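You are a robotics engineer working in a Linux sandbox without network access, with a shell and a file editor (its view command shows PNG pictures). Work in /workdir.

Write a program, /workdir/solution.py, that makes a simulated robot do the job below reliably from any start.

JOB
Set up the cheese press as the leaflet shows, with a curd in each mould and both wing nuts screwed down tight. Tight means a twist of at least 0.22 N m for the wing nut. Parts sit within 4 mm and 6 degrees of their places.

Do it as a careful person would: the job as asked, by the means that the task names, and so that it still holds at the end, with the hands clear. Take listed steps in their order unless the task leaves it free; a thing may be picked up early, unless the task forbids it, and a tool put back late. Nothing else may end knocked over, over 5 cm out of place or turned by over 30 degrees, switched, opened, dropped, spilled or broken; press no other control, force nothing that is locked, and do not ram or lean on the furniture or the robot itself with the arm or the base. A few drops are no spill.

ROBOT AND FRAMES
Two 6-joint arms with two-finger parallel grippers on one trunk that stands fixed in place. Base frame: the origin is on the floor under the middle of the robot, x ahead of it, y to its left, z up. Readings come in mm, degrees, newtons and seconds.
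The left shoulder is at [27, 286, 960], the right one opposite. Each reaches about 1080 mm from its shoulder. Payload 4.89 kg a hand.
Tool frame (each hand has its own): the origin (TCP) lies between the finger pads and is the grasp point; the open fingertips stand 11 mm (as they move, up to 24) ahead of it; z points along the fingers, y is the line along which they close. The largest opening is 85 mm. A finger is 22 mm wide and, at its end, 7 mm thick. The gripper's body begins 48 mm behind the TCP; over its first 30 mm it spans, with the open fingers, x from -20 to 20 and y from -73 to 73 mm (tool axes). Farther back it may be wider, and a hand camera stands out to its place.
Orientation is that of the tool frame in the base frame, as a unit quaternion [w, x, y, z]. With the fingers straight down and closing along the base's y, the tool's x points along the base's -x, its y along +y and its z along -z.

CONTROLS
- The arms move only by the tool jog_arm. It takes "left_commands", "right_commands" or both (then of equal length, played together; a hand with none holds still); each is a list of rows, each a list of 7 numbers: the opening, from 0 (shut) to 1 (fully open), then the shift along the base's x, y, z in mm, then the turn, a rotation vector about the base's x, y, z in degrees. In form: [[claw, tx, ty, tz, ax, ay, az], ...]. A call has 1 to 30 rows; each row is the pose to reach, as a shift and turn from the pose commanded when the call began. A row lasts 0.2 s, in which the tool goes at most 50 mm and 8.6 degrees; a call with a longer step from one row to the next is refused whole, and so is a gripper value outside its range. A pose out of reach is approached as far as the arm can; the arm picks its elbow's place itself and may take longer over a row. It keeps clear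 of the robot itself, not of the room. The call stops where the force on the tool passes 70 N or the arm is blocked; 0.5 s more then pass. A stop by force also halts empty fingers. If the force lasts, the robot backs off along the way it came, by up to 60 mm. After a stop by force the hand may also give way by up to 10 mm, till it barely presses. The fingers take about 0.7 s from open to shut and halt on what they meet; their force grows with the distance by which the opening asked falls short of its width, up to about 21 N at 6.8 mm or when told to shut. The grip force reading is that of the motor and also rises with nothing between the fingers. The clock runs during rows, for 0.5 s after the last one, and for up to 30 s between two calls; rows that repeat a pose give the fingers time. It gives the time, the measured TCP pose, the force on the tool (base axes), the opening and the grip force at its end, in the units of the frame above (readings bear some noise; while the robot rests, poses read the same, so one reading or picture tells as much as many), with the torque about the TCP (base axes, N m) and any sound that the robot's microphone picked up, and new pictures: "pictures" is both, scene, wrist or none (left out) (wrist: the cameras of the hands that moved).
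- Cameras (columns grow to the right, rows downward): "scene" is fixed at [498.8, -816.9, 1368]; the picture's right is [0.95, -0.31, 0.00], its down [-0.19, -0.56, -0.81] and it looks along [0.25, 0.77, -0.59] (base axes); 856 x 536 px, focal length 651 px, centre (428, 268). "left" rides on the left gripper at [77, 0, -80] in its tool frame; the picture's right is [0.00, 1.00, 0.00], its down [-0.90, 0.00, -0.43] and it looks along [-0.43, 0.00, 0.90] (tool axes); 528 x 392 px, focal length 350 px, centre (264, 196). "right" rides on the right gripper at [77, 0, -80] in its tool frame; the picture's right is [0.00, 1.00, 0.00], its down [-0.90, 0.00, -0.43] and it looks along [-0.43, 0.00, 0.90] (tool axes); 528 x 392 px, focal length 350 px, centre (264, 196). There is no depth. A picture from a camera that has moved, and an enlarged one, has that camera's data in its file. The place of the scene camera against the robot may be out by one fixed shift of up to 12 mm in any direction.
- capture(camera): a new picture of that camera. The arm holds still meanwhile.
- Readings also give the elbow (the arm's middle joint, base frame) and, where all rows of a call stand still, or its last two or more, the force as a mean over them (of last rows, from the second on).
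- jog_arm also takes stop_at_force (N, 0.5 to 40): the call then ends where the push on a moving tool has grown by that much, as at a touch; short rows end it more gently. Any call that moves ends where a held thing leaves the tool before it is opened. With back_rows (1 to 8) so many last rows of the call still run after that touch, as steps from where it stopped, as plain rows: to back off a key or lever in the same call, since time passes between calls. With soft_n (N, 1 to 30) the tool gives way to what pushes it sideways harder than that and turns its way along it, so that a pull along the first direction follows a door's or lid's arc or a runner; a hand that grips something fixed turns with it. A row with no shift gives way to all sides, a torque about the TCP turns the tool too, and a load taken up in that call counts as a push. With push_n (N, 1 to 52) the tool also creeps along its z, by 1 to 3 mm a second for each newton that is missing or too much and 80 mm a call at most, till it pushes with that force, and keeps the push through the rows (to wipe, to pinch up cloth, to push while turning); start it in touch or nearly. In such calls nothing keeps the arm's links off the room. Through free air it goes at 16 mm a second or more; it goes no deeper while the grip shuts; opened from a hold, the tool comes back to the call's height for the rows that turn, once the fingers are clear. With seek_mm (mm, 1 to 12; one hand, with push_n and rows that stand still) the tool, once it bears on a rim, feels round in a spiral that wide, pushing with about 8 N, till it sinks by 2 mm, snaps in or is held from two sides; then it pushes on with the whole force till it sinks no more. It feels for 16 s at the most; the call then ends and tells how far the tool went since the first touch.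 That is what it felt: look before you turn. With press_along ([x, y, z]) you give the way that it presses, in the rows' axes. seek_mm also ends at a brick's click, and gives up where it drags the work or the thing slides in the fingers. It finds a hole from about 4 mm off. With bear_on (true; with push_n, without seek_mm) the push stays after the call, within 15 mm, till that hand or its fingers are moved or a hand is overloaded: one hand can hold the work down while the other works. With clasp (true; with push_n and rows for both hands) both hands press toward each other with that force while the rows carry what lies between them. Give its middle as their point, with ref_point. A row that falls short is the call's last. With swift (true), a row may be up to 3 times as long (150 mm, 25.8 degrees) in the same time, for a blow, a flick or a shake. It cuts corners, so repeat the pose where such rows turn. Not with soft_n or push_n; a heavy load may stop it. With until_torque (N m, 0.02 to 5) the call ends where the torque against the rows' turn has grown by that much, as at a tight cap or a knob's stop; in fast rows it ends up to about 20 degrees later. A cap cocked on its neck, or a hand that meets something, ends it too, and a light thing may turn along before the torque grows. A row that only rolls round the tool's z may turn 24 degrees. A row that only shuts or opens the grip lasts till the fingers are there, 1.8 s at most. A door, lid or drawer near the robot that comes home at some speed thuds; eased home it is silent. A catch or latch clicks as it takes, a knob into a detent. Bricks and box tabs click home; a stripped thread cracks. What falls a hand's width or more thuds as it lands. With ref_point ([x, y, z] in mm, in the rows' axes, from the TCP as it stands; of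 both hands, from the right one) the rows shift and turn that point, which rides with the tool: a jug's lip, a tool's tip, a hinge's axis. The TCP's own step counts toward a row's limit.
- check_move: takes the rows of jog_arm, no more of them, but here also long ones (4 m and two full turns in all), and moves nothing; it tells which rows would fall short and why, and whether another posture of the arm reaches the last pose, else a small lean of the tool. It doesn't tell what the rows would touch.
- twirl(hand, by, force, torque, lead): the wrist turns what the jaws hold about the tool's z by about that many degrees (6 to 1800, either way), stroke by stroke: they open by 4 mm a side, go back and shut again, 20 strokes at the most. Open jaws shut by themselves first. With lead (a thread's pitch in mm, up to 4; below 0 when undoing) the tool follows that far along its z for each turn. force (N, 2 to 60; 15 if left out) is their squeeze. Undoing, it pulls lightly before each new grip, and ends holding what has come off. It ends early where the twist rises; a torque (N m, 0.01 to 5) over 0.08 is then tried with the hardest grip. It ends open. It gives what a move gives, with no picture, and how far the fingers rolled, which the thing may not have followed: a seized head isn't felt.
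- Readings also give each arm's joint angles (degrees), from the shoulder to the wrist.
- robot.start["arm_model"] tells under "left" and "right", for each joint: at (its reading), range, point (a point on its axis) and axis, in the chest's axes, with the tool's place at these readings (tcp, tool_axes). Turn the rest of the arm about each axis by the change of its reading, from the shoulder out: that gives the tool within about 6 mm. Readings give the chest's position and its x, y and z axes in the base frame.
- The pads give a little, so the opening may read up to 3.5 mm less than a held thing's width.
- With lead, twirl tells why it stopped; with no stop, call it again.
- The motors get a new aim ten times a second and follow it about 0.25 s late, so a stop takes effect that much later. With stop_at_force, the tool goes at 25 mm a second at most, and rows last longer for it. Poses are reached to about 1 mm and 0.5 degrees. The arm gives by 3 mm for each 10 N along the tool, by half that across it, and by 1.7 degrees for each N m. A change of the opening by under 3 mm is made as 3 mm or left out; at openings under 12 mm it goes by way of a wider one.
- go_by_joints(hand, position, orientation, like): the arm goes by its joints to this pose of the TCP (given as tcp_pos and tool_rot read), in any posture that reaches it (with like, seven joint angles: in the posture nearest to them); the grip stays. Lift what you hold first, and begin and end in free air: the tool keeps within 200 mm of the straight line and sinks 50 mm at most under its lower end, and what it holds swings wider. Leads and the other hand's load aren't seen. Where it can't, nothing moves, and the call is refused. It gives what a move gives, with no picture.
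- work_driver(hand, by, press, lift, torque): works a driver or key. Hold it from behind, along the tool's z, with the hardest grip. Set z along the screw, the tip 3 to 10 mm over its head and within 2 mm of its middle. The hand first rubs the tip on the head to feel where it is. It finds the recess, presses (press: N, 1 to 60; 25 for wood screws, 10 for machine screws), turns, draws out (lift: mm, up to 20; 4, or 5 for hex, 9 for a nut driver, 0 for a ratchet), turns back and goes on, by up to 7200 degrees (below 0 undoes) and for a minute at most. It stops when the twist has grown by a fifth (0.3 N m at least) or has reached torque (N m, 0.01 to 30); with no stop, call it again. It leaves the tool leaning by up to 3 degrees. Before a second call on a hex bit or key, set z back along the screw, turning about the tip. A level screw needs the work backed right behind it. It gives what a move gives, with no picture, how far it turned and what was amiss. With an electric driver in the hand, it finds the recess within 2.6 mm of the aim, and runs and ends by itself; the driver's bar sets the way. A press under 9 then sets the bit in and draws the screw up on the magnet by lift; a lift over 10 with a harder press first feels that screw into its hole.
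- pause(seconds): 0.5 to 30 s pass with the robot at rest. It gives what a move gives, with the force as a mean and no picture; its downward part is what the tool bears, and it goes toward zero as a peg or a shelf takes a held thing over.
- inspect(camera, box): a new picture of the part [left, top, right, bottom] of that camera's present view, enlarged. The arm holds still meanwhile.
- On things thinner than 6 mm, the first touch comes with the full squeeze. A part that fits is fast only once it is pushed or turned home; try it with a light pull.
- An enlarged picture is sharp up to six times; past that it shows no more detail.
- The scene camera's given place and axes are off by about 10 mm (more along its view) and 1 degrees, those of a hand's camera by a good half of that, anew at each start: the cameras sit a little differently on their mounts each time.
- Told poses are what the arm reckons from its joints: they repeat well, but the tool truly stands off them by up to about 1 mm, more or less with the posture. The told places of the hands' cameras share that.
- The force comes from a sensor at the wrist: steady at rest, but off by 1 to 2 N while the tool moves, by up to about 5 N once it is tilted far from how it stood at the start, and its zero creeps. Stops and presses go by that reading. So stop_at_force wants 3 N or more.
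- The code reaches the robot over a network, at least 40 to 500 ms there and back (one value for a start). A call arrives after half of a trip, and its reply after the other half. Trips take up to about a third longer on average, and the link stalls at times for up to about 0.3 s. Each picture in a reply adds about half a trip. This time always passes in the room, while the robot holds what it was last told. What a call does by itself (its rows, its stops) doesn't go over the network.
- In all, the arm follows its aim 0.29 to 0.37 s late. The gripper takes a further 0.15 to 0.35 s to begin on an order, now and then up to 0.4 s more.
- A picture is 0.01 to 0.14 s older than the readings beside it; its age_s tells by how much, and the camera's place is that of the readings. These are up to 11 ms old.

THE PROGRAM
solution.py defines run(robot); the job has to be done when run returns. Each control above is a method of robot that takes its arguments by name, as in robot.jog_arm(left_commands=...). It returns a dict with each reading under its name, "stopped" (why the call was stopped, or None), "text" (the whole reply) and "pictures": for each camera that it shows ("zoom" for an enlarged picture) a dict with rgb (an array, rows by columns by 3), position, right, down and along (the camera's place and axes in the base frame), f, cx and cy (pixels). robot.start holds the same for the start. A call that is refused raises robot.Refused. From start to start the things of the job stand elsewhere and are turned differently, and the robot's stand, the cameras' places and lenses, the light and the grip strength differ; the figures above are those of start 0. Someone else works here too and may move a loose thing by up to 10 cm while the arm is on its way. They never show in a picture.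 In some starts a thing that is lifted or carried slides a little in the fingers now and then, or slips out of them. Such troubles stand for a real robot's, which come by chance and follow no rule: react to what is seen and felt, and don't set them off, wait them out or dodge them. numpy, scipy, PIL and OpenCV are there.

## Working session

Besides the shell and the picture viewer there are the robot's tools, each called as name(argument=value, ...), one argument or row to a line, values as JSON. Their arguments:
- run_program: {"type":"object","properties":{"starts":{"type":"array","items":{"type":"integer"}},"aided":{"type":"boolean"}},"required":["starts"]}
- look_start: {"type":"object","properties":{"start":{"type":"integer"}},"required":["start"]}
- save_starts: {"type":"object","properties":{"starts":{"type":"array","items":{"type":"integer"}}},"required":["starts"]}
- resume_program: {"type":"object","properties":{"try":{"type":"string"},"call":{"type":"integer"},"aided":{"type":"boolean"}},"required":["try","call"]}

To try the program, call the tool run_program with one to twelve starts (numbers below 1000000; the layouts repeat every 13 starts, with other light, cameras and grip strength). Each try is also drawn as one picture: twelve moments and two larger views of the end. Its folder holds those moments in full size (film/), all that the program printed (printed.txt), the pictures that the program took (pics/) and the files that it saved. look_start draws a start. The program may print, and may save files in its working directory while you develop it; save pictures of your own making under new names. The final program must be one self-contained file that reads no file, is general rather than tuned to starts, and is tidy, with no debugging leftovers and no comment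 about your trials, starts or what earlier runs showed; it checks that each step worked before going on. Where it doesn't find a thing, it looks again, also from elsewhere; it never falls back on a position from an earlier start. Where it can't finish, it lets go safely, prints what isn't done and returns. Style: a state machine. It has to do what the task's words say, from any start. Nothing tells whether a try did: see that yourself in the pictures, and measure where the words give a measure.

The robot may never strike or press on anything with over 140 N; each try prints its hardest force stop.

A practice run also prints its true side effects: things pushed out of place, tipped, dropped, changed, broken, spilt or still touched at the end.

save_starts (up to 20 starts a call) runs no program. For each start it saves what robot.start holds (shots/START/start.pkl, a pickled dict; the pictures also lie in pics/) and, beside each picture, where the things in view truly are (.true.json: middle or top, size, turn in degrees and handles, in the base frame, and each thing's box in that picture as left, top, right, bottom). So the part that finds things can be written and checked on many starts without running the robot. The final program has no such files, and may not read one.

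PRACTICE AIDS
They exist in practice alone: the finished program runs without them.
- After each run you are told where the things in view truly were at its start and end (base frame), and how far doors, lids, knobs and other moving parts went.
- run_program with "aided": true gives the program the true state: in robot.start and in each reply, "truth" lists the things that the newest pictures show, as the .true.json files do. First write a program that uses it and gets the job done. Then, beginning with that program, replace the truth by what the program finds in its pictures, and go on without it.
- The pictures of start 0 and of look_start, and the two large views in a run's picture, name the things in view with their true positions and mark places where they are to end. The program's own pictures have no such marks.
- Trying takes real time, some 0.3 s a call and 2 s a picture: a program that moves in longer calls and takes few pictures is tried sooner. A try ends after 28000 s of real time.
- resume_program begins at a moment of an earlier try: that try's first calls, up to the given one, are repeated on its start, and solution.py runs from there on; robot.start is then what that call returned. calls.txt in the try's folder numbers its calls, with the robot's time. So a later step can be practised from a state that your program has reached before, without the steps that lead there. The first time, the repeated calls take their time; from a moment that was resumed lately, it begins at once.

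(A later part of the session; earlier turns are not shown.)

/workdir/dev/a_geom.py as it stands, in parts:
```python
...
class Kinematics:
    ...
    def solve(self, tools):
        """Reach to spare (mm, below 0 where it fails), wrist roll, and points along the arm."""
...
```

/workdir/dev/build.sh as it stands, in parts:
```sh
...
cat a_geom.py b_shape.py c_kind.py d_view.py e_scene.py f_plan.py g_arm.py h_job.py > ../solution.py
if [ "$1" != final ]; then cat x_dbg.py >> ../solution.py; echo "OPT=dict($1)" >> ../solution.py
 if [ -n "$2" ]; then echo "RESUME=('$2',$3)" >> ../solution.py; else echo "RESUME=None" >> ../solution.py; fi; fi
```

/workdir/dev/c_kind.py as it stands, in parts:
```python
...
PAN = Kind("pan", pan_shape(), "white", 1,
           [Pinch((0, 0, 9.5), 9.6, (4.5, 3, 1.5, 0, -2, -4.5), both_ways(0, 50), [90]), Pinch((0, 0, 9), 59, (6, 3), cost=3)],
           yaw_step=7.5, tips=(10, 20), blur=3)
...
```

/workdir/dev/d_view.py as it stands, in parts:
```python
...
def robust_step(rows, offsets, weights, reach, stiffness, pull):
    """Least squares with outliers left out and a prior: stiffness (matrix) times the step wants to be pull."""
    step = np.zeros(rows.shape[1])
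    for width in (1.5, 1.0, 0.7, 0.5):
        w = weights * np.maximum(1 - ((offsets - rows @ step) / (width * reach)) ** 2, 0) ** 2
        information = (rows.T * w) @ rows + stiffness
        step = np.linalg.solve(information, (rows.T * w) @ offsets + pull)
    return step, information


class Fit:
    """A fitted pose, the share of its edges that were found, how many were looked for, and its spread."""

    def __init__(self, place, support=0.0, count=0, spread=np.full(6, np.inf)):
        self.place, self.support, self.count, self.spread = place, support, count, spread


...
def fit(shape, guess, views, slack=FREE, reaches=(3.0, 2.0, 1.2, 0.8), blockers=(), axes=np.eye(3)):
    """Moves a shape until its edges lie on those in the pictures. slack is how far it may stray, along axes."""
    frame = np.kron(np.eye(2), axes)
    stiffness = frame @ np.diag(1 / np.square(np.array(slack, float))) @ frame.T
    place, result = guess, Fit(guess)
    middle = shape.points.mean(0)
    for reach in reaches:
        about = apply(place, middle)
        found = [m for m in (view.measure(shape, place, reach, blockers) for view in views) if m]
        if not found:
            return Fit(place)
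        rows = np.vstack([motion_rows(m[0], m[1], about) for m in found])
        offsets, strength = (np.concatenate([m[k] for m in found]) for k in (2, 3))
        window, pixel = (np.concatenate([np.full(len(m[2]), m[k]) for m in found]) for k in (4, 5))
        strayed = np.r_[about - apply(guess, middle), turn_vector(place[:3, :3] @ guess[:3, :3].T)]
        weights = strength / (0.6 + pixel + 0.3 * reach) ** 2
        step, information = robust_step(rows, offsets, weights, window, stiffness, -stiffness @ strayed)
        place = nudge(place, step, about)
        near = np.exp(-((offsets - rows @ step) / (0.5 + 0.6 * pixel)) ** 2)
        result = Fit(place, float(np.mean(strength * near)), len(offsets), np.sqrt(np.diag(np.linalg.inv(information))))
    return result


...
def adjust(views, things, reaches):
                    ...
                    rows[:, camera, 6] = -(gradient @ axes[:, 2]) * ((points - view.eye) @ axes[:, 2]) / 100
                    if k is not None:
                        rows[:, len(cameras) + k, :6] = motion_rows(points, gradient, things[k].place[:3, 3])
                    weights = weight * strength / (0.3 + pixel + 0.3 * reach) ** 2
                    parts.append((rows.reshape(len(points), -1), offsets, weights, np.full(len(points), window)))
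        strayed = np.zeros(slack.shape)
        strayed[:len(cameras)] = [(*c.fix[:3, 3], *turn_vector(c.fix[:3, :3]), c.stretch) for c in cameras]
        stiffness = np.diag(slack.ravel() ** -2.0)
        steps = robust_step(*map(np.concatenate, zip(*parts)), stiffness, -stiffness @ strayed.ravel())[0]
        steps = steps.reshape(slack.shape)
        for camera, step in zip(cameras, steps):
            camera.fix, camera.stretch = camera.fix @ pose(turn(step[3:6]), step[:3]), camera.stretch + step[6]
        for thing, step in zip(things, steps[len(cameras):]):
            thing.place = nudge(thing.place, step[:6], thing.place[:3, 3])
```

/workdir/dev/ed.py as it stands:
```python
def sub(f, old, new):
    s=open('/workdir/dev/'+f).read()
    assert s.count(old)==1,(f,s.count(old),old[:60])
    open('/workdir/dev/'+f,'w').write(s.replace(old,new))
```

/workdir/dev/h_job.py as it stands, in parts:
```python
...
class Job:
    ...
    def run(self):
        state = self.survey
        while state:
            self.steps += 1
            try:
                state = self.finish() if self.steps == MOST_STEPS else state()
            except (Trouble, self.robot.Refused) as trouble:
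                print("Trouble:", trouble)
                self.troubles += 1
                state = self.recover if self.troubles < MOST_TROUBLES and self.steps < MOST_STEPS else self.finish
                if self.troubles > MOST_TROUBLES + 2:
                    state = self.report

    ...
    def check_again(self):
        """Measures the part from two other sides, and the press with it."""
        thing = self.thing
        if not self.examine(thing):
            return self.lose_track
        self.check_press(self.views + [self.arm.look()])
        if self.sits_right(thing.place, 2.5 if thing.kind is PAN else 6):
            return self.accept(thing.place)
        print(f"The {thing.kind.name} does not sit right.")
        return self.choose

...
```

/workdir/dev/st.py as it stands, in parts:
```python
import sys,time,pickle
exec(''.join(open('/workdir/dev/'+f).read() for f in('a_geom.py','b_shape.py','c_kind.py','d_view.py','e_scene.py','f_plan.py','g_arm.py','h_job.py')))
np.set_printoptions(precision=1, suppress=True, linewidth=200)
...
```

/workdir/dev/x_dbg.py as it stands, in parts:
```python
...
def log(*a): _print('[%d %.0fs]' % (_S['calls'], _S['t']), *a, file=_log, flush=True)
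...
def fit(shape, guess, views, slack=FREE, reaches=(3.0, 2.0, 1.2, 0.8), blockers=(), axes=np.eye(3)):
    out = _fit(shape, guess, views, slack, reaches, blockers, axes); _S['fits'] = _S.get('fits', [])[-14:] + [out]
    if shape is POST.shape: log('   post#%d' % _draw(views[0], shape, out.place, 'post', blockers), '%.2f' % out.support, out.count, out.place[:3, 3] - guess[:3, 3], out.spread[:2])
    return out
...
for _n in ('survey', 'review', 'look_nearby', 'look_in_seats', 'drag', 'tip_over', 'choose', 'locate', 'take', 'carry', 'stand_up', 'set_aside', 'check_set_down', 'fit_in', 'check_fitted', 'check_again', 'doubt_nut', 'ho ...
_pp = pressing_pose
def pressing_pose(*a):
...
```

```bash
cd /workdir/dev; python3 - <<'E'
from ed import sub
sub('h_job.py',"2.5 if thing.kind is PAN else 6)","2.5 if thing.kind is PAN else 10 if thing.kind.bar else 6)")
E
cat a_geom.py f_plan.py
```

```text
import cv2
import numpy as np
from scipy import ndimage
from scipy.spatial import ConvexHull
from scipy.spatial.transform import Rotation

# ---------------------------------------------------------------- geometry
# Lengths are mm and angles degrees. A pose is a 4 x 4 matrix.

X, Y, Z = np.eye(3)
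DOWN = np.diag([-1.0, 1.0, -1.0])


def unit(v):
    v = np.asarray(v, float)
    return v / np.maximum(np.linalg.norm(v, axis=-1, keepdims=True), 1e-9)


def grid(*axes):
    return np.stack(np.meshgrid(*axes, indexing="ij"), -1).reshape(-1, len(axes)).astype(float)


def turn(vector):
    """Rotation matrix (or matrices) of a rotation vector."""
    return Rotation.from_rotvec(np.array(vector, float), degrees=True).as_matrix()


def turn_vector(matrix):
    return Rotation.from_matrix(matrix).as_rotvec(degrees=True)


def pose(rotation=np.eye(3), position=(0, 0, 0)):
    rotation, position = np.asarray(rotation, float), np.asarray(position, float)
    out = np.zeros(np.broadcast_shapes(rotation.shape[:-2], position.shape[:-1]) + (4, 4))
    out[..., :3, :3], out[..., :3, 3], out[..., 3, 3] = rotation, position, 1
    return out


def flat_pose(x, y, z, yaw=0.0):
    return pose(turn(yaw * Z), (x, y, z))


def inverse(p):
    back = np.swapaxes(p[..., :3, :3], -1, -2)
    return pose(back, -(back @ p[..., :3, 3:])[..., 0])


def apply(p, points):
    """Points (n x 3) carried by one pose or by each of several."""
    points = np.asarray(points, float)
    if points.ndim == 1:
        return p[..., :3, :3] @ points + p[..., :3, 3]
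    return points @ np.swapaxes(p[..., :3, :3], -1, -2) + p[..., None, :3, 3]


def shifted(p, shift):
    return pose(p[..., :3, :3], p[..., :3, 3] + shift)


def turned_about(p, vector, point):
    r = turn(vector)
    return pose(r, point - r @ point) @ p


def shortest_turn(a, b):
    """Rotation vector that takes direction a to direction b."""
    axis = np.cross(a, b)
    angle = np.degrees(np.arctan2(np.linalg.norm(axis, axis=-1), np.sum(a * b, -1)))
    return unit(axis) * angle[..., None]


def heading(v):
    return np.degrees(np.arctan2(v[..., 1], v[..., 0]))


def bearing(angle):
    a = np.radians(angle)
    return np.stack([np.cos(a), np.sin(a), np.zeros_like(a)], -1)


def wrap(angle, period=360.0):
    return (angle + period / 2) % period - period / 2


def tilt(p):
    return np.degrees(np.arccos(np.clip(p[..., 2, 2], -1, 1)))


def levelled(p, point):
    """The pose turned about a point until its z is upright."""
    return turned_about(p, shortest_turn(p[:3, 2], Z), point)


def apart(a, b):
    """Level distance between two poses."""
    return np.linalg.norm(a[..., :2, 3] - b[..., :2, 3], axis=-1)


def hand_pose(position, yaw=0.0, lean=(0, 0, 0)):
    """Tool pose with the fingers down, turned by yaw, then tipped by the rotation vector lean."""
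    return pose(turn(lean) @ turn(np.multiply.outer(yaw, Z)) @ DOWN, position)


class Kinematics:
    """Closed-form inverse kinematics of one arm, elbow up and wrist forward."""

    def __init__(self, start, side):
        model = start["arm_model"][side]
        axes = np.array(start["chest axes"])
        points = np.array(model["point"]) @ axes + start["chest position"]
        tcp = np.array(model["tcp"]) @ axes + start["chest position"]
        across = np.array(model["axis"][1]) @ axes
        forward = unit(np.array(model["axis"][5]) @ axes)
        in_plane = lambda v: np.linalg.norm(v - (v @ across) * across)
        self.root = points[0]
        self.upper, self.fore = in_plane(points[3] - points[1]), in_plane(points[4] - points[3])
        self.offset = (points[5] - self.root) @ across
        self.wrist = abs((points[6] - points[5]) @ forward)
        self.hand = np.linalg.norm(tcp - points[5] - ((tcp - points[5]) @ forward) * forward)

    def solve(self, tools):
        """Reach to spare (mm, below 0 where it fails), wrist roll, and points along the arm."""
        along = tools[..., :3, 2]
        wrist = tools[..., :3, 3] - self.hand * along - self.root
        radius = np.maximum(np.hypot(wrist[..., 0], wrist[..., 1]), abs(self.offset) + 1)
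        out = bearing(heading(wrist) - np.degrees(np.arcsin(self.offset / radius)))
        across = np.cross(Z, out)
        pivot = unit(np.cross(along, across))
        bend = wrist - self.wrist * pivot
        knuckle = bend - self.offset * across
        span = np.linalg.norm(knuckle, axis=-1)
        roll = np.degrees(np.arctan2(np.sum(tools[..., :3, 1] * pivot, -1), -np.sum(tools[..., :3, 0] * pivot, -1)))
        spare = np.minimum(self.upper + self.fore - span, span - 250)
        spare = np.minimum(spare, 300 * (0.88 - np.abs(np.sum(along * across, -1))))
        spare = np.minimum(spare, 3 * (165 - np.abs(roll)))
        line = unit(knuckle)
        near = np.clip((span ** 2 + self.upper ** 2 - self.fore ** 2) / (2 * span), 0, self.upper)[..., None]
        elbow = near * line + np.sqrt(self.upper ** 2 - near ** 2) * np.cross(line, across)
        links = [wrist, (wrist + bend) / 2, bend, (bend + knuckle) / 2, knuckle,
                 0.75 * knuckle + 0.25 * elbow, 0.5 * knuckle + 0.5 * elbow]
        return spare, roll, np.stack(links, -2) + self.root

    def spare(self, tools):
        return self.solve(tools)[0]

    def overreach(self, tools):
        """How far the poses lie beyond the stretched arm."""
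        knuckle = self.solve(tools)[2][..., 4, :]
        return np.linalg.norm(knuckle - self.root, axis=-1) - self.upper - self.fore

    def lean_and_yaw(self, tool):
        """The arguments of hand_pose for a tool pose, the yaw unwrapped as the wrist has to turn."""
        lean = shortest_turn(-Z, tool[:3, 2])
        yaw = heading(-(turn(-lean) @ tool[:3, 0]))
        roll = self.solve(tool)[1]
        straight = heading(tool[:3, 3] - self.root) - roll
        return lean, straight + wrap(yaw - straight)

    def between(self, a, b, step=40.0, angle=7.5):
        """Poses from a (left out) to b, the wrist turning the way that its range allows."""
        (lean_a, yaw_a), (lean_b, yaw_b) = self.lean_and_yaw(a), self.lean_and_yaw(b)
        swing = np.hypot(1.1 * np.linalg.norm(lean_b - lean_a), abs(yaw_b - yaw_a) + 0.35 * np.linalg.norm(lean_b - lean_a))
        count = int(np.ceil(max(np.linalg.norm(b[:3, 3] - a[:3, 3]) / step, swing / angle, 1)))
        s = np.arange(1, count + 1)[:, None] / count
        return hand_pose(a[:3, 3] + s * (b[:3, 3] - a[:3, 3]), yaw_a + s[:, 0] * (yaw_b - yaw_a),
                         lean_a + s * (lean_b - lean_a))


# ---------------------------------------------------------------- planning

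LINK_RADIUS = 68.0
BACK_OFF = 45.0
ROUTE_MARGIN = 20.0
TALLEST_PART = 75.0
DRAG_LENGTHS = (20.0, 35.0, 55.0)
TIPPING_OPENING = 24.0


class Trouble(Exception):
    """A step did not work out."""


def lean_of(tools):
    return 180 - tilt(tools)


def backed(tools, by):
    return shifted(tools, -by * tools[..., :3, 2])


def lowest_point(tools, balls):
    return np.min(apply(tools, balls[:, :3])[..., 2] - balls[:, 3], axis=-1)


def clearance(arm, tools, balls, solids):
    """For each tool pose, the least gap between the solids and the balls and links that ride with it, up to 40."""
    centres = np.concatenate([apply(tools, balls[:, :3]), arm.kinematics.solve(tools)[2]], axis=1)
    radii = np.r_[balls[:, 3], np.full(centres.shape[1] - len(balls), LINK_RADIUS)]
    out = np.full(len(tools), 40.0)
    for solid in solids:
        near = solid.distance(tools[:, :3, 3])[:, None] - np.linalg.norm(centres[:1] - tools[0, :3, 3], axis=2) - radii
        some = near.min(0) < 40
        if some.any():
            out = np.minimum(out, np.min(solid.distance(centres[:, some]) - radii[some], axis=1))
    return out


def rate(arm, tools, others, balls, solids):
    """What it costs to have the hand at each of the tools, inf where it can't be there or at the poses in others."""
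    spare = np.min([arm.kinematics.spare(t) for t in [tools] + others], axis=0)
    gap = np.where(spare > 4, 40.0, -1.0)
    for poses in [tools] + others:
        left = gap > 0
        if left.any():
            gap[left] = np.minimum(gap[left], clearance(arm, poses[left], balls, solids))
    return np.where(gap > 0, np.maximum(30 - spare, 0) / 15 + np.maximum(6 - gap, 0) / 6, np.inf)


class Grasp:
    """One way to take a thing: the tool pose, the thing's pose in the tool frame, and the fingers' openings."""

    def __init__(self, arm, tool, held, width, opening, cost, family):
        self.arm, self.tool, self.held, self.as_taken = arm, tool, held, held
        self.width, self.opening, self.cost, self.family = width, opening, cost, family
        self.at_ground, self.release = family[0] == "wing tips", None

    @property
    def holds(self):
        arm = self.arm
        return arm.width > max(self.width - 6, 3) and (arm.squeeze > 1.2 or arm.width > arm.asked + 0.6)

    @property
    def rights_it(self):
        """Whether the thing is let go on its foot."""
        return tilt(self.release @ self.held) < 45

    @property
    def balls(self):
        return hand_balls(self.opening, self.width)


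def pinch_options(thing, pinch):
    """Tool poses for a pinch, also a little askew, with the held poses, costs and family of each, and the width."""
    spin, option, askew = grid(range(len(thing.kind.spins)), range(len(pinch.tools)), (0, -6, 6, -12, 12)).T
    option = option.astype(int)
    local = thing.kind.spins[spin.astype(int)] @ pinch.tools[option]
    point = pose(position=apply(inverse(pinch.tools[option]), pinch.point))
    tools = thing.place @ local @ point @ pose(turn(askew[:, None] * X)) @ inverse(point)
    costs = pinch.costs[option] + np.abs(askew) / 3 + np.abs(tools[:, 2, 1]) * 3
    return tools, inverse(local), costs, option, pinch.width


def wing_tip_options(scene, nut):
    """The same for a nut that rests on both its wing tips: the jaws shut level, just over the ground."""
    upper_face = 1.6 * np.sign(nut.place[2, 1])
    tips = apply(nut.place, [(x, upper_face, z) for x in (-WING_SPAN / 2, WING_SPAN / 2) for z in (16, 18)])
    width = np.linalg.norm((tips[2] - tips[0])[:2]) + 0.5
    side, lean, aside = grid((-90, 90), np.arange(-50, 51, 5), np.arange(-9, 10, 1.5)).T
    tools = hand_pose(apply(nut.place, (0, 0, 18)), heading(nut.place[:3, 0]) + side)
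    tools = tools @ pose(turn(lean[:, None] * Y)) @ pose(position=aside[:, None] * X - pad_tip(width) * Z)
    tools = shifted(tools, (scene.ground(tips).max() + 0.2 - lowest_point(tools, hand_balls(width)))[:, None] * Z)
    on_pad = apply(inverse(tools), tips)
    margin = np.minimum(pad_tip(width) - on_pad[..., 2], 10.5 - np.abs(on_pad[..., 0])).min(1)
    costs = np.where(margin > 0.8, 2 * np.maximum(4 - margin, 0) + np.abs(aside) / 10, np.inf)
    return tools, inverse(tools) @ nut.place, costs, lean + 4 * side, width


def grasps(scene, arm, thing):
    """The cheapest feasible grasp of each family; grasps of one family hold the thing alike."""
    batches = {number: pinch_options(thing, pinch) for number, pinch in enumerate(thing.kind.pinches)}
    if thing.kind is NUT and 108 < tilt(thing.place) < 135 and abs(thing.place[2, 0]) < 0.2:
        batches["wing tips"] = wing_tip_options(scene, thing)
    others, own, best = scene.obstacles([thing]), thing.solids(), {}
    for name, (tools, helds, costs, families, width) in batches.items():
        likely = (lean_of(tools) < 66) & (np.abs(tools[:, 2, 1]) < 0.55) & np.isfinite(costs)
        tools, helds, costs, families = tools[likely], helds[likely], costs[likely], families[likely]
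        for room, extra in ((7.0, 0.0), (3.5, 1.5)) if likely.any() else ():
            opening = width + 2 * room
            balls, way_in = hand_balls(opening, width), [backed(tools, d) for d in (15, 30, BACK_OFF)]
            ways = way_in + [shifted(tools, 40 * Z), shifted(way_in[2], 50 * Z)]
            total = costs + extra + lean_of(tools) / 25 + rate(arm, tools, ways, balls, others)
            for k in np.argsort(total)[:np.isfinite(total).sum()]:
                family = name, families[k]
                if family not in best or total[k] < best[family].cost:
                    if clearance(arm, tools[k:k + 1], balls, own)[0] > 0:
                        best[family] = Grasp(arm, tools[k], helds[k], width, opening, total[k], family)
    return list(best.values())


def best_placing(scene, grasp, thing, goals, costs=0.0, rise=25.0, most_lean=66.0, floor=-np.inf, most_drop=10.0):
    """The cheapest of the goals for a held thing, as cost and tool pose. The fingertips stay above floor, even if
    the thing has to drop a little."""
    tools = goals @ inverse(grasp.held)
    lowest = apply(tools, grasp.balls[:, :3])[..., 2].min(1)
    drop = np.maximum(floor - lowest, 0)
    likely = (lean_of(tools) < most_lean) & (drop < most_drop)
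    if not likely.any():
        return np.inf, None
    tools, costs = shifted(tools, np.outer(drop, Z))[likely], (costs + 5 * drop / most_drop)[likely]
    ways = [shifted(tools, h * Z) for h in (rise / 2, rise + 5)] + [backed(tools, d) for d in (20, BACK_OFF)]
    total = costs + lean_of(tools) / 20 + rate(grasp.arm, tools, ways, grasp.balls, scene.obstacles([thing]))
    return total.min(), tools[np.argmin(total)]


def free_spots(scene, arms, thing, reserved):
    """A few places on the board with room round them, with their costs."""
    kind = thing.kind
    xs, ys = (np.arange(-half, half + 1, 15.0) for half in BOARD_HALF - min(kind.radius, 40) - 12)
    spots = apply(scene.board.place, grid(xs, ys, [BOARD_THICKNESS]))
    room = np.min([solid.distance(spots + h * Z) for h in (5, 25)
                   for solid in scene.solids([thing]) + scene.board.solids() + reserved], axis=0) - kind.radius
    reach = np.min([arm.kinematics.spare(arm.facing(spots + 100 * Z)) for arm in arms], axis=0)
    costs = np.maximum(70 - room, 0) / 15 + np.linalg.norm(spots - thing.middle, axis=1) / 150 + np.maximum(60 - reach, 0) / 20
    costs[(room < 12) | (reach < 0)] = np.inf
    chosen = []
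    while len(chosen) < 6 and np.isfinite(costs.min()):
        chosen.append((spots[np.argmin(costs)], costs.min()))
        costs[np.linalg.norm(spots - chosen[-1][0], axis=1) < 40] = np.inf
    return chosen


def ways_to_set_down(kind, grasp):
    """The turns in which a held thing may be let go, with their costs. Upright or nearly so is best."""
    if kind.round and abs(grasp.held[1, 2]) > 0.9:
        return [(turn(90 * X) @ turn(roll * Z), 12.0) for roll in range(0, 360, 15)]
    closing = unit(grasp.held[1, :3] * (1, 1, 0))
    steepest = 32 if kind is NUT else 24 if kind.tumbled else 8
    ways = [(turn(pitch * closing), abs(pitch) / 8) for pitch in range(-steepest, steepest + 1, 8)]
    if kind is NUT:
        ways += [(turn(pitch * X) @ turn(roll * Z), 20 + abs(abs(roll) - 22) / 10) for pitch in (-90, 90)
                 for roll in (0, -22, 22, -50, 50)]
    elif kind.tumbled:
        ways += [(turn(pitch * closing), 12.0) for pitch in (-90, 90)]
    return ways


def best_setting_down(scene, grasp, thing, spots):
    """Where and how to put a held thing on the board, as cost and tool pose."""
    kind, goals, costs = thing.kind, [], []
    for rotation, way_cost in ways_to_set_down(kind, grasp):
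        if lean_of(pose(rotation) @ inverse(grasp.held)) > 66:
            continue
        rotations = turn(np.arange(0.0, 360, 20)[:, None] * Z) @ rotation
        lift = -np.min(kind.hull @ rotation[2])
        for spot, spot_cost in spots:
            goals.append(pose(rotations, spot + lift * Z - (rotations @ kind.middle) * (1, 1, 0)))
            costs.append(spot_cost + way_cost + 2 * rotations[:, :, 2] @ unit(spot - grasp.arm.kinematics.root))
    if not goals:
        return np.inf, None
    floor = scene.table + BOARD_THICKNESS + 0.9 if kind is NUT else -np.inf
    return best_placing(scene, grasp, thing, np.concatenate(goals), np.concatenate(costs), floor=floor)


def room_for_turning(arm, points):
    """Solids that take in an arm whose upright hand turns right round at each of the points."""
    at = lambda point, solid: solid.moved(pose(position=point))
    hands = [at(point, rod(*size)) for point in points for size in ((70, -40, 300), (130, 30, 150))]
    return hands + [at(point, rod(90, -90, 90)) for point in arm.kinematics.solve(arm.facing(points))[2].reshape(-1, 3)]


def touching_poses(arm, spots, leans, solids, way=np.zeros(3)):
    """Tool poses with the lowest part of the shut fingertips just over one of the spots, that spot for each, and what
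    each costs if it then moves by way."""
    spot, yaw, side, lean = grid(range(len(spots)), np.arange(0, 360, 45), np.arange(0, 360, 30), leans).T
    spots, balls = spots[spot.astype(int)], hand_balls(0)
    tools = hand_pose((0, 0, 0), yaw, lean[:, None] * bearing(side))
    corners = apply(tools, grid((-11, 11), (-7.5, 7.5), [pad_tip(0)]))
    low = np.exp(corners[..., 2:].min(1, keepdims=True) - corners[..., 2:])
    tools = shifted(tools, spots + 7 * Z - np.sum(low * corners, 1) / low.sum(1))
    ways = [shifted(tools, way), backed(tools, BACK_OFF), shifted(backed(tools, BACK_OFF), 50 * Z)]
    return tools, spots, rate(arm, tools, ways, balls, solids) + lean / 50


def pressing_pose(scene, arm, keep_out):
    """A tool pose from which the shut fingers can bear on the base where it lies on the board, or None."""
    base = scene.all(BASE)[0]
    spots = apply(base.place, grid((-95, -50, 0, 50, 95), (-56, 56), [BASE_TOP]))
    tools, spots, costs = touching_poses(arm, spots, (25, 40, 55), scene.obstacles())
    costs += np.abs(apply(inverse(base.place), spots)[:, 0]) / 100
    left = np.isfinite(costs) & within(scene.board.place, BOARD_HALF - 2, spots)
    gaps = np.zeros(len(tools))
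    if left.any():
        gaps[left] = clearance(arm, tools[left], hand_balls(0), keep_out)
    costs += np.where(gaps > 0, (40 - gaps) / 20, np.inf)
    return tools[np.argmin(costs)] if np.isfinite(costs.min()) else None


def ways_to_drag(scene, arm, thing):
    """The shifts along which a thing can slide, first those that give it the most room."""
    kind, outline = thing.kind, apply(thing.place, thing.kind.hull)
    ways = np.vstack([length * bearing(np.arange(0, 360, 15)) for length in DRAG_LENGTHS])
    spots, solids = thing.middle + ways, scene.solids([thing]) + scene.board.solids()
    rings = scene.ground(spots[:, None] + (kind.radius + 12) * bearing(np.arange(0, 360, 10)))
    room = np.min([solid.distance(spots) for solid in solids], axis=0) - kind.radius
    costs = 10 * np.mean(rings != scene.ground(spots)[:, None], axis=1) + np.maximum(40 - room, 0) / 8
    costs += np.maximum(30 - arm.kinematics.spare(arm.facing(spots + 60 * Z)), 0) / 40 + np.linalg.norm(ways, axis=1) / 25
    swept = outline + np.multiply.outer(np.linspace(0, 1, 6), ways)[:, :, None]
    gaps = np.min([solid.distance(swept) for solid in solids] + [swept[..., 2] - scene.ground(swept)], axis=(0, 3))
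    costs[(gaps.min(0) < np.minimum(gaps[0], 0) - 3) | scene.off_table(spots)] = np.inf
    return ways[np.argsort(costs)[:np.isfinite(costs).sum()]]


def dragging_pose(scene, arm, thing, way):
    """A tool pose from which the shut fingers can bear on a thing and draw it along the way, or None."""
    body = thing.solids()[0].surface(5) if thing.kind is NUT else apply(thing.place, thing.kind.hull)
    top = np.r_[(body.min(0) + body.max(0))[:2] / 2, body[:, 2].max()]
    tools, _, costs = touching_poses(arm, top[None], (0, 15, 30, 45), scene.obstacles([thing]), way - 5 * Z)
    return tools[np.argmin(costs)] if np.isfinite(costs.min()) else None


def on_wing_tips(scene, nut):
    """The pose that a nut which lies on its hub takes when its wings are pressed to the ground."""
    axis = unit(nut.place[:3, 2] * (1, 1, 0))
    across = np.cross(Z, axis)
    pivot = apply(nut.place, (0, 0, 11.5)) + 6 * nut.place[2, 0] * np.sign(nut.place[:3, 0] @ across) * across
    pivot[2] = scene.ground(pivot)
    return turned_about(pose(np.array([across, Z, axis]).T, pivot + 9.3 * Z - 11.5 * axis), 30 * across, pivot)


def plan_tipping(scene, arm, nut):
    """Cost and tool pose for holding the wings of such a nut down, the fingers on both sides of its hub."""
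    tipped = on_wing_tips(scene, nut)
    axis, on_wings = unit(tipped[:3, 2] * (1, 1, 0)), apply(tipped, (0, 1.7, 18))
    side, lean = grid((-90, 90), np.arange(-10, 51, 10)).T
    tools = hand_pose(on_wings, heading(tipped[:3, 0]) + side, -lean[:, None] * tipped[:3, 0])
    tools = shifted(backed(tools, pad_tip(TIPPING_OPENING)), 11 * turn(-lean[:, None] * tipped[:3, 0]) @ axis)
    ways = [shifted(tools, 12 * Z - 4.5 * axis), shifted(tools, 50 * Z), backed(tools, BACK_OFF)]
    costs = rate(arm, tools, ways, hand_balls(TIPPING_OPENING), scene.obstacles([nut])) + np.abs(lean - 10) / 25
    if np.ptp(scene.ground(apply(tipped, grid((-25, 0, 25), [0], (6, 30))))) > 1:
        costs += np.inf
    return costs.min(), tools[np.argmin(costs)]


def route(scene, arm, goal, balls, leave_out=(), step=35.0):
    """Tool poses that lead to goal: up, across no higher than what lies on the way demands, and down."""
    line = np.concatenate([arm.tool[None], arm.kinematics.between(arm.tool, goal, 15)])
    lifts = np.arange(0.0, max(scene.table + 400 - line[:, 2, 3].min(), 60), 15)
    ladder = shifted(np.repeat(line[:, None], len(lifts), 1), lifts[:, None] * Z).reshape(-1, 4, 4)
    for _ in range(3):
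        short = np.maximum(3 + arm.kinematics.overreach(ladder), 0)
        ladder = shifted(ladder, -short[:, None] * unit((ladder[:, :3, 3] - arm.kinematics.root) * (1, 1, 0)))
    gaps = clearance(arm, ladder, balls, scene.obstacles(leave_out)).reshape(len(line), -1)
    ladder = ladder.reshape(len(line), -1, 4, 4)
    under_way = np.minimum(apart(line, line[0]), apart(line, goal)) > 60
    over_parts = lowest_point(ladder[under_way], balls) - scene.table - TALLEST_PART
    gaps[under_way] = np.minimum(gaps[under_way], over_parts + ROUTE_MARGIN)
    tight = gaps < np.minimum(ROUTE_MARGIN, gaps[:, -1:] - 0.1)
    if gaps[:, -1].min() < 8:
        raise Trouble("no way to get the hand there")
    needed = np.where(tight.any(1), len(lifts) - np.argmax(tight[:, ::-1], axis=1), 0)
    heights = ndimage.maximum_filter1d(np.where(needed > 0, line[:, 2, 3] + lifts[needed], 0), 5, mode="nearest")
    heights = np.minimum(np.maximum.accumulate(heights), np.maximum.accumulate(heights[::-1])[::-1])
    for k in np.r_[1:len(line), len(line) - 2:-1:-1]:
        heights[k] = max(heights[k], heights[max(k - 1, 0):k + 2].max() - 20)
    rungs = np.clip(np.ceil((heights - line[:, 2, 3] - 0.01) / 15), 0, len(lifts) - 1).astype(int)
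    legs = [np.concatenate([line[:1], ladder[0, :rungs[0] + 1]]), ladder[np.arange(len(line)), rungs],
            np.concatenate([ladder[-1, rungs[-1]::-1], goal[None]])]
    rows = [thinned(arm, leg, step) for leg in legs if len(leg) > 2 or np.ptp(leg, axis=0).max() > 1e-6]
    return np.concatenate([np.concatenate([leg, leg[-1:]]) for leg in rows])[:-1]


def thinned(arm, poses, step):
    """The same way in rows that the arm accepts: short steps are merged where it runs straight, long ones split."""
    rows, last, angle = [], poses[0], min(step / 3, 8.0)
    for k in range(1, len(poses)):
        ahead = poses[min(k + 1, len(poses) - 1)]
        legs = poses[k, :3, 3] - last[:3, 3], ahead[:3, 3] - poses[k, :3, 3]
        swing = np.linalg.norm(turn_vector(ahead[:3, :3] @ last[:3, :3].T))
        bends = np.linalg.norm(legs[0]) + np.linalg.norm(legs[1]) > np.linalg.norm(sum(legs)) + 2
        if k == len(poses) - 1 or np.linalg.norm(sum(legs)) > step or swing > angle - 0.5 or bends:
            rows.append(arm.kinematics.between(last, poses[k], step, angle))
            last = poses[k]
    return np.concatenate(rows)


def viewpoint(scene, arm, target, distance, unlike=()):
    """A tool pose from which the camera sees the target, from another side than the directions in unlike."""
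    yaw, lean, extra = grid(np.arange(0, 360, 20), (0, 10, 20, 30), (0, 50, 100)).T
    outward = unit((target - arm.kinematics.root) * (1, 1, 0))
    tools = hand_pose((0, 0, 0), yaw, lean[:, None] * np.cross(outward, Z))
    sight = tools[:, :3, :3] @ MOUNT[:3, 2]
    tools = shifted(tools, target - apply(tools, MOUNT[:3, 3]) - (distance + extra[:, None]) * sight)
    balls = hand_balls(85) + (0, 0, 0, 15)
    swing = np.abs(arm.kinematics.solve(tools)[1] - arm.kinematics.solve(arm.tool)[1])
    costs = rate(arm, tools, [], balls, scene.obstacles()) + lean / 30 + extra / 50 + swing / 120
    for other in unlike:
        costs += np.maximum(45 - np.degrees(np.arccos(np.clip(sight @ other, -1, 1))), 0) / 6
    for k in np.argsort(costs)[:min(np.isfinite(costs).sum(), 30)]:
        front = target - 45 * sight[k]
        costs[k] += 4 * hidden(front[None], apply(tools[k], MOUNT[:3, 3]), scene.solids(), 5.0)[0]
    return costs.min(), tools[np.argmin(costs)]


def base_sites(scene, post_arm, pocket_arm):
    """Poses for the base, its present one first, and for each the cost: inf where the arms can't work on it."""
    x, y, yaw = grid(np.arange(-160, 161, 10), np.arange(-120, 61, 10), np.arange(-60, 61, 15)).T
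    places = scene.board.place @ pose(turn(yaw[:, None] * Z), np.c_[x, y, np.full(len(x), BOARD_THICKNESS)])
    base = scene.all(BASE)[0]
    places = np.concatenate([base.place[None], places])
    reach = lambda arm, x, z: np.min([arm.kinematics.spare(arm.facing(apply(places, (k * x, 0, z)))) for k in (-1, 1)], axis=0)
    posts, pockets = reach(post_arm, POST_X, POST_TOP + 50), reach(pocket_arm, POCKET_X, 150)
    corners = apply(inverse(scene.board.place) @ places, grid(BASE_HALF[0] * np.array([-1, 1]), BASE_HALF[1] * np.array([-1, 1]), [0]))
    overhang = np.maximum(np.abs(corners[..., :2]) - BOARD_HALF, 0).max((1, 2))
    costs = np.maximum(40 - posts, 0) / 10 + np.maximum(25 - pockets, 0) / 15 + overhang / 10 + apart(places, base.place) / 150
    return places, np.where((posts > 8) & (pockets > -25) & (overhang < 35), costs, np.inf)


def gaps_to_base(places, points):
    """For each pose of the base, the least level gap between its slab and the points."""
    beyond = np.abs(apply(inverse(places), points)[..., :2]) - BASE_HALF
    return np.linalg.norm(np.maximum(beyond, 0), axis=2).min(1)
```

```bash
cd /workdir/dev; mkdir -p bak32; cp [a-h]_*.py x_dbg.py bak32/; python3 - <<'E'
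from ed import sub
sub('d_view.py','''        information = (rows.T * w) @ rows + stiffness
        step = np.linalg.solve(information, (rows.T * w) @ offsets + pull)
    return step, information''','''        step = np.linalg.solve((rows.T * w) @ rows + stiffness, (rows.T * w) @ offsets + pull)
    return step''')
sub('d_view.py','''    """A fitted pose, the share of its edges that were found, how many were looked for, and its spread."""

    def __init__(self, place, support=0.0, count=0, spread=np.full(6, np.inf)):
        self.place, self.support, self.count, self.spread = place, support, count, spread''','''    """A fitted pose, the share of its edge points that were found, and how many were looked for."""

    def __init__(self, place, support=0.0, count=0):
        self.place, self.support, self.count = place, support, count''')
sub('d_view.py',"step, information = robust_step(rows","step = robust_step(rows")
sub('d_view.py',"len(offsets), np.sqrt(np.diag(np.linalg.inv(information))))","len(offsets))")
sub('d_view.py','''        steps = robust_step(*map(np.concatenate, zip(*parts)), stiffness, -stiffness @ strayed.ravel())[0]
        steps = steps.reshape(slack.shape)
''','''        steps = robust_step(*map(np.concatenate, zip(*parts)), stiffness, -stiffness @ strayed.ravel()).reshape(slack.shape)
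''')
sub('x_dbg.py',", out.spread[:2])",")")
sub('a_geom.py','''import cv2
''','''"""Sets up the cheese press: pan, moulds, curds, followers, wooden bar, springs, red bar and wing nuts.

The hand cameras find every thing by fitting the edges of its model to their pictures. A part is taken by a grasp that
is planned round its neighbours, stood up first if it lies, measured again in the fingers, lowered into its seat by
feel, and checked there. At last one hand holds the base down while the other screws the wing nuts tight. The class Job
is the state machine that does all this.
"""

import cv2
''')
sub('h_job.py',"except (Trouble, self.robot.Refused) as trouble:","except (Trouble, ValueError, self.robot.Refused) as trouble:")
sub('x_dbg.py',"_pp = pressing_pose","""_print0 = print
def print(*a):
    if len(a) > 1 and isinstance(a[1], ValueError): log(traceback.format_exc())
    _print0(*a)
_pp = pressing_pose""")
E
awk 'length>126 {print FILENAME":"FNR": "length": "$0}' [a-h]_*.py; awk 'length>120' [a-h]_*.py | wc -l; python3 -m pyflakes --version 2>/dev/null
```

```text
c_kind.py:66: 127:            [Pinch((0, 0, 9.5), 9.6, (4.5, 3, 1.5, 0, -2, -4.5), both_ways(0, 50), [90]), Pinch((0, 0, 9), 59, (6, 3), cost=3)],
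d_view.py:142: 128:         return np.array([(field[..., 0] * seen) @ (y * y - x * x) - (field[..., 1] * seen) @ (2 * x * y), seen.sum(1)]) / len(x)
e_scene.py:127: 127:             across, axis = (apply(inverse(self.board.place), p)[:2] for p in (thing.middle, thing.middle + thing.place[:3, 2]))
e_scene.py:187: 127:         turns = [0] if kind.round else np.arange(-90, 90, 9) if kind is NUT else np.arange(-4, 5) * kind.yaw_step * spread / 50
e_scene.py:205: 127:             level = self.refine(kind, levelled(best.place, best.middle), views, CLOSE_REACHES, (6, 6, 3, 0.1, 0.1, 8), [thing])
e_scene.py:253: 127:         self.board.place = fit(BOARD.shape, place, views, (20, 20, 0.01, 0.01, 0.01, 5), (12, 8, 5, 3, 2), self.solids()).place
f_plan.py:147: 127:     costs = np.maximum(70 - room, 0) / 15 + np.linalg.norm(spots - thing.middle, axis=1) / 150 + np.maximum(60 - reach, 0) / 20
f_plan.py:334: 127:     reach = lambda arm, x, z: np.min([arm.kinematics.spare(arm.facing(apply(places, (k * x, 0, z)))) for k in (-1, 1)], axis=0)
f_plan.py:336: 135:     corners = apply(inverse(scene.board.place) @ places, grid(BASE_HALF[0] * np.array([-1, 1]), BASE_HALF[1] * np.array([-1, 1]), [0]))
f_plan.py:338: 127:     costs = np.maximum(40 - posts, 0) / 10 + np.maximum(25 - pockets, 0) / 15 + overhang / 10 + apart(places, base.place) / 150
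h_job.py:528: 133:             found = fit(POST.shape, post.place, [view], (1, 1, 0.4, 0.02, 0.02, 0.02), CLOSE_REACHES, self.scene.solids([self.base]))
35
```

```bash
cd /workdir/dev; awk 'length>120 {print FILENAME":"FNR": "$0}' [a-h]_*.py
```

```text
a_geom.py:170:         swing = np.hypot(1.1 * np.linalg.norm(lean_b - lean_a), abs(yaw_b - yaw_a) + 0.35 * np.linalg.norm(lean_b - lean_a))
b_shape.py:182:     s.solids += [block((x - 5, x + 5), (-15, 135), (BOARD_THICKNESS, BOARD_THICKNESS + RAIL_HEIGHT)) for x in (200, 310)]
b_shape.py:206:         s.solids += [block((-62.5, 62.5), (k * 27, k * 29.5), (0, 14)), block((k * 59, k * 62.5), (-29.5, 29.5), (0, 14))]
b_shape.py:323:     """Balls (x, y, z, radius with a margin) that cover the hand in the tool frame, down to where its tips shut on width."""
b_shape.py:331:     body += [(x, 0, z, 20) for x, z in ((80, -90), (96, -97), (92, -108), (70, -112), (52, -124), (-47, -100), (-47, -116))]
c_kind.py:56:         points = self.surface[np.unique(np.round(self.surface / max(8.0, self.radius / 9)), axis=0, return_index=True)[1]]
c_kind.py:66:            [Pinch((0, 0, 9.5), 9.6, (4.5, 3, 1.5, 0, -2, -4.5), both_ways(0, 50), [90]), Pinch((0, 0, 9), 59, (6, 3), cost=3)],
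c_kind.py:75:                 [Pinch((0, 0, 29), 22, (9, 6), both_ways(0, 90)), Pinch((0, 0, 6.5), 43, (5, 3), both_ways(50, 180), cost=2)],
c_kind.py:79:               [Pinch((0, 0, 20), 19.4, (9, 5), both_ways(0, 30)), Pinch((0, 0, 16), 19.4, (6, 4, 2.5), both_ways(40, 140)),
d_view.py:115:             self.cache[colour] = np.prod([np.clip(0.5 + np.minimum(v - low, high - v) / soft, 0, 1) for v, (low, high), soft
d_view.py:142:         return np.array([(field[..., 0] * seen) @ (y * y - x * x) - (field[..., 1] * seen) @ (2 * x * y), seen.sum(1)]) / len(x)
d_view.py:286:         steps = robust_step(*map(np.concatenate, zip(*parts)), stiffness, -stiffness @ strayed.ravel()).reshape(slack.shape)
e_scene.py:54:     guesses = [shifted(expected, -drop * Z) for drop in (3, 6, 9, 12)] + [shifted(expected, way * forward) for way in (-3, 3)]
e_scene.py:62:         return result.support * min(1.0, result.count / (0.6 * still.count + 1)) - way * (0.02 if kind is SPRING else 0.002)
e_scene.py:96:         return [table.moved(self.board.place), slab.moved(self.board.place)] + self.board.solids() + self.solids(leave_out)
e_scene.py:127:             across, axis = (apply(inverse(self.board.place), p)[:2] for p in (thing.middle, thing.middle + thing.place[:3, 2]))
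e_scene.py:187:         turns = [0] if kind.round else np.arange(-90, 90, 9) if kind is NUT else np.arange(-4, 5) * kind.yaw_step * spread / 50
e_scene.py:202:             other = self.refine(kind, best.place @ nudge(np.eye(4), jog, kind.middle), views, CLOSE_REACHES, slack, [thing])
e_scene.py:205:             level = self.refine(kind, levelled(best.place, best.middle), views, CLOSE_REACHES, (6, 6, 3, 0.1, 0.1, 8), [thing])
e_scene.py:253:         self.board.place = fit(BOARD.shape, place, views, (20, 20, 0.01, 0.01, 0.01, 5), (12, 8, 5, 3, 2), self.solids()).place
f_plan.py:147:     costs = np.maximum(70 - room, 0) / 15 + np.linalg.norm(spots - thing.middle, axis=1) / 150 + np.maximum(60 - reach, 0) / 20
f_plan.py:230:     costs += np.maximum(30 - arm.kinematics.spare(arm.facing(spots + 60 * Z)), 0) / 40 + np.linalg.norm(ways, axis=1) / 25
f_plan.py:334:     reach = lambda arm, x, z: np.min([arm.kinematics.spare(arm.facing(apply(places, (k * x, 0, z)))) for k in (-1, 1)], axis=0)
f_plan.py:336:     corners = apply(inverse(scene.board.place) @ places, grid(BASE_HALF[0] * np.array([-1, 1]), BASE_HALF[1] * np.array([-1, 1]), [0]))
f_plan.py:338:     costs = np.maximum(40 - posts, 0) / 10 + np.maximum(25 - pockets, 0) / 15 + overhang / 10 + apart(places, base.place) / 150
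g_arm.py:48:         return np.linalg.norm(np.r_[goal[:3, 3] - self.tool[:3, 3], 2 * turn_vector(goal[:3, :3] @ self.tool[:3, :3].T)])
g_arm.py:66:         poses = np.concatenate([self.kinematics.between(self.tool, near, 4.5), self.kinematics.between(near, goal, 1.2)])
g_arm.py:82:         return self.play(shifted(self.tool @ pose(turn(share * angle * Z)), -share * sink * Z), **options) if count else None
h_job.py:150:         searches = [(kind, 130 * (kind is not WOODEN_BAR), False) for kind in PARTS] + [(kind, 130, True) for kind in PARTS]
h_job.py:511:         return shifted(tool, (self.rim(self.seat) + (26 if self.seat.on_post else 8) - (tool @ self.grasp.held)[2, 3]) * Z)
h_job.py:528:             found = fit(POST.shape, post.place, [view], (1, 1, 0.4, 0.02, 0.02, 0.02), CLOSE_REACHES, self.scene.solids([self.base]))
h_job.py:550:             if not np.isfinite(rate(arm, tool[None], [self.over_seat(tool)[None]], grasp.balls - (0, 0, 0, 3), others)[0]):
h_job.py:588:         return apart(place, goal) < 4 and abs(height) < 3.5 and tilt(place) < most_tilt and (kind.round or abs(askew) < 4)
h_job.py:593:         seen = self.scene.refit(thing, [self.arm.zoom(apply(thing.place, thing.kind.hull))], (2, 2, 0.7, 0.7, 0.7, 3), 3)
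h_job.py:704:         nut.place = flat_pose(*nut.place[:2, 3], nut.place[2, 3] - PITCH * turned / 360, heading(nut.place[:3, 0]) - turned)
```

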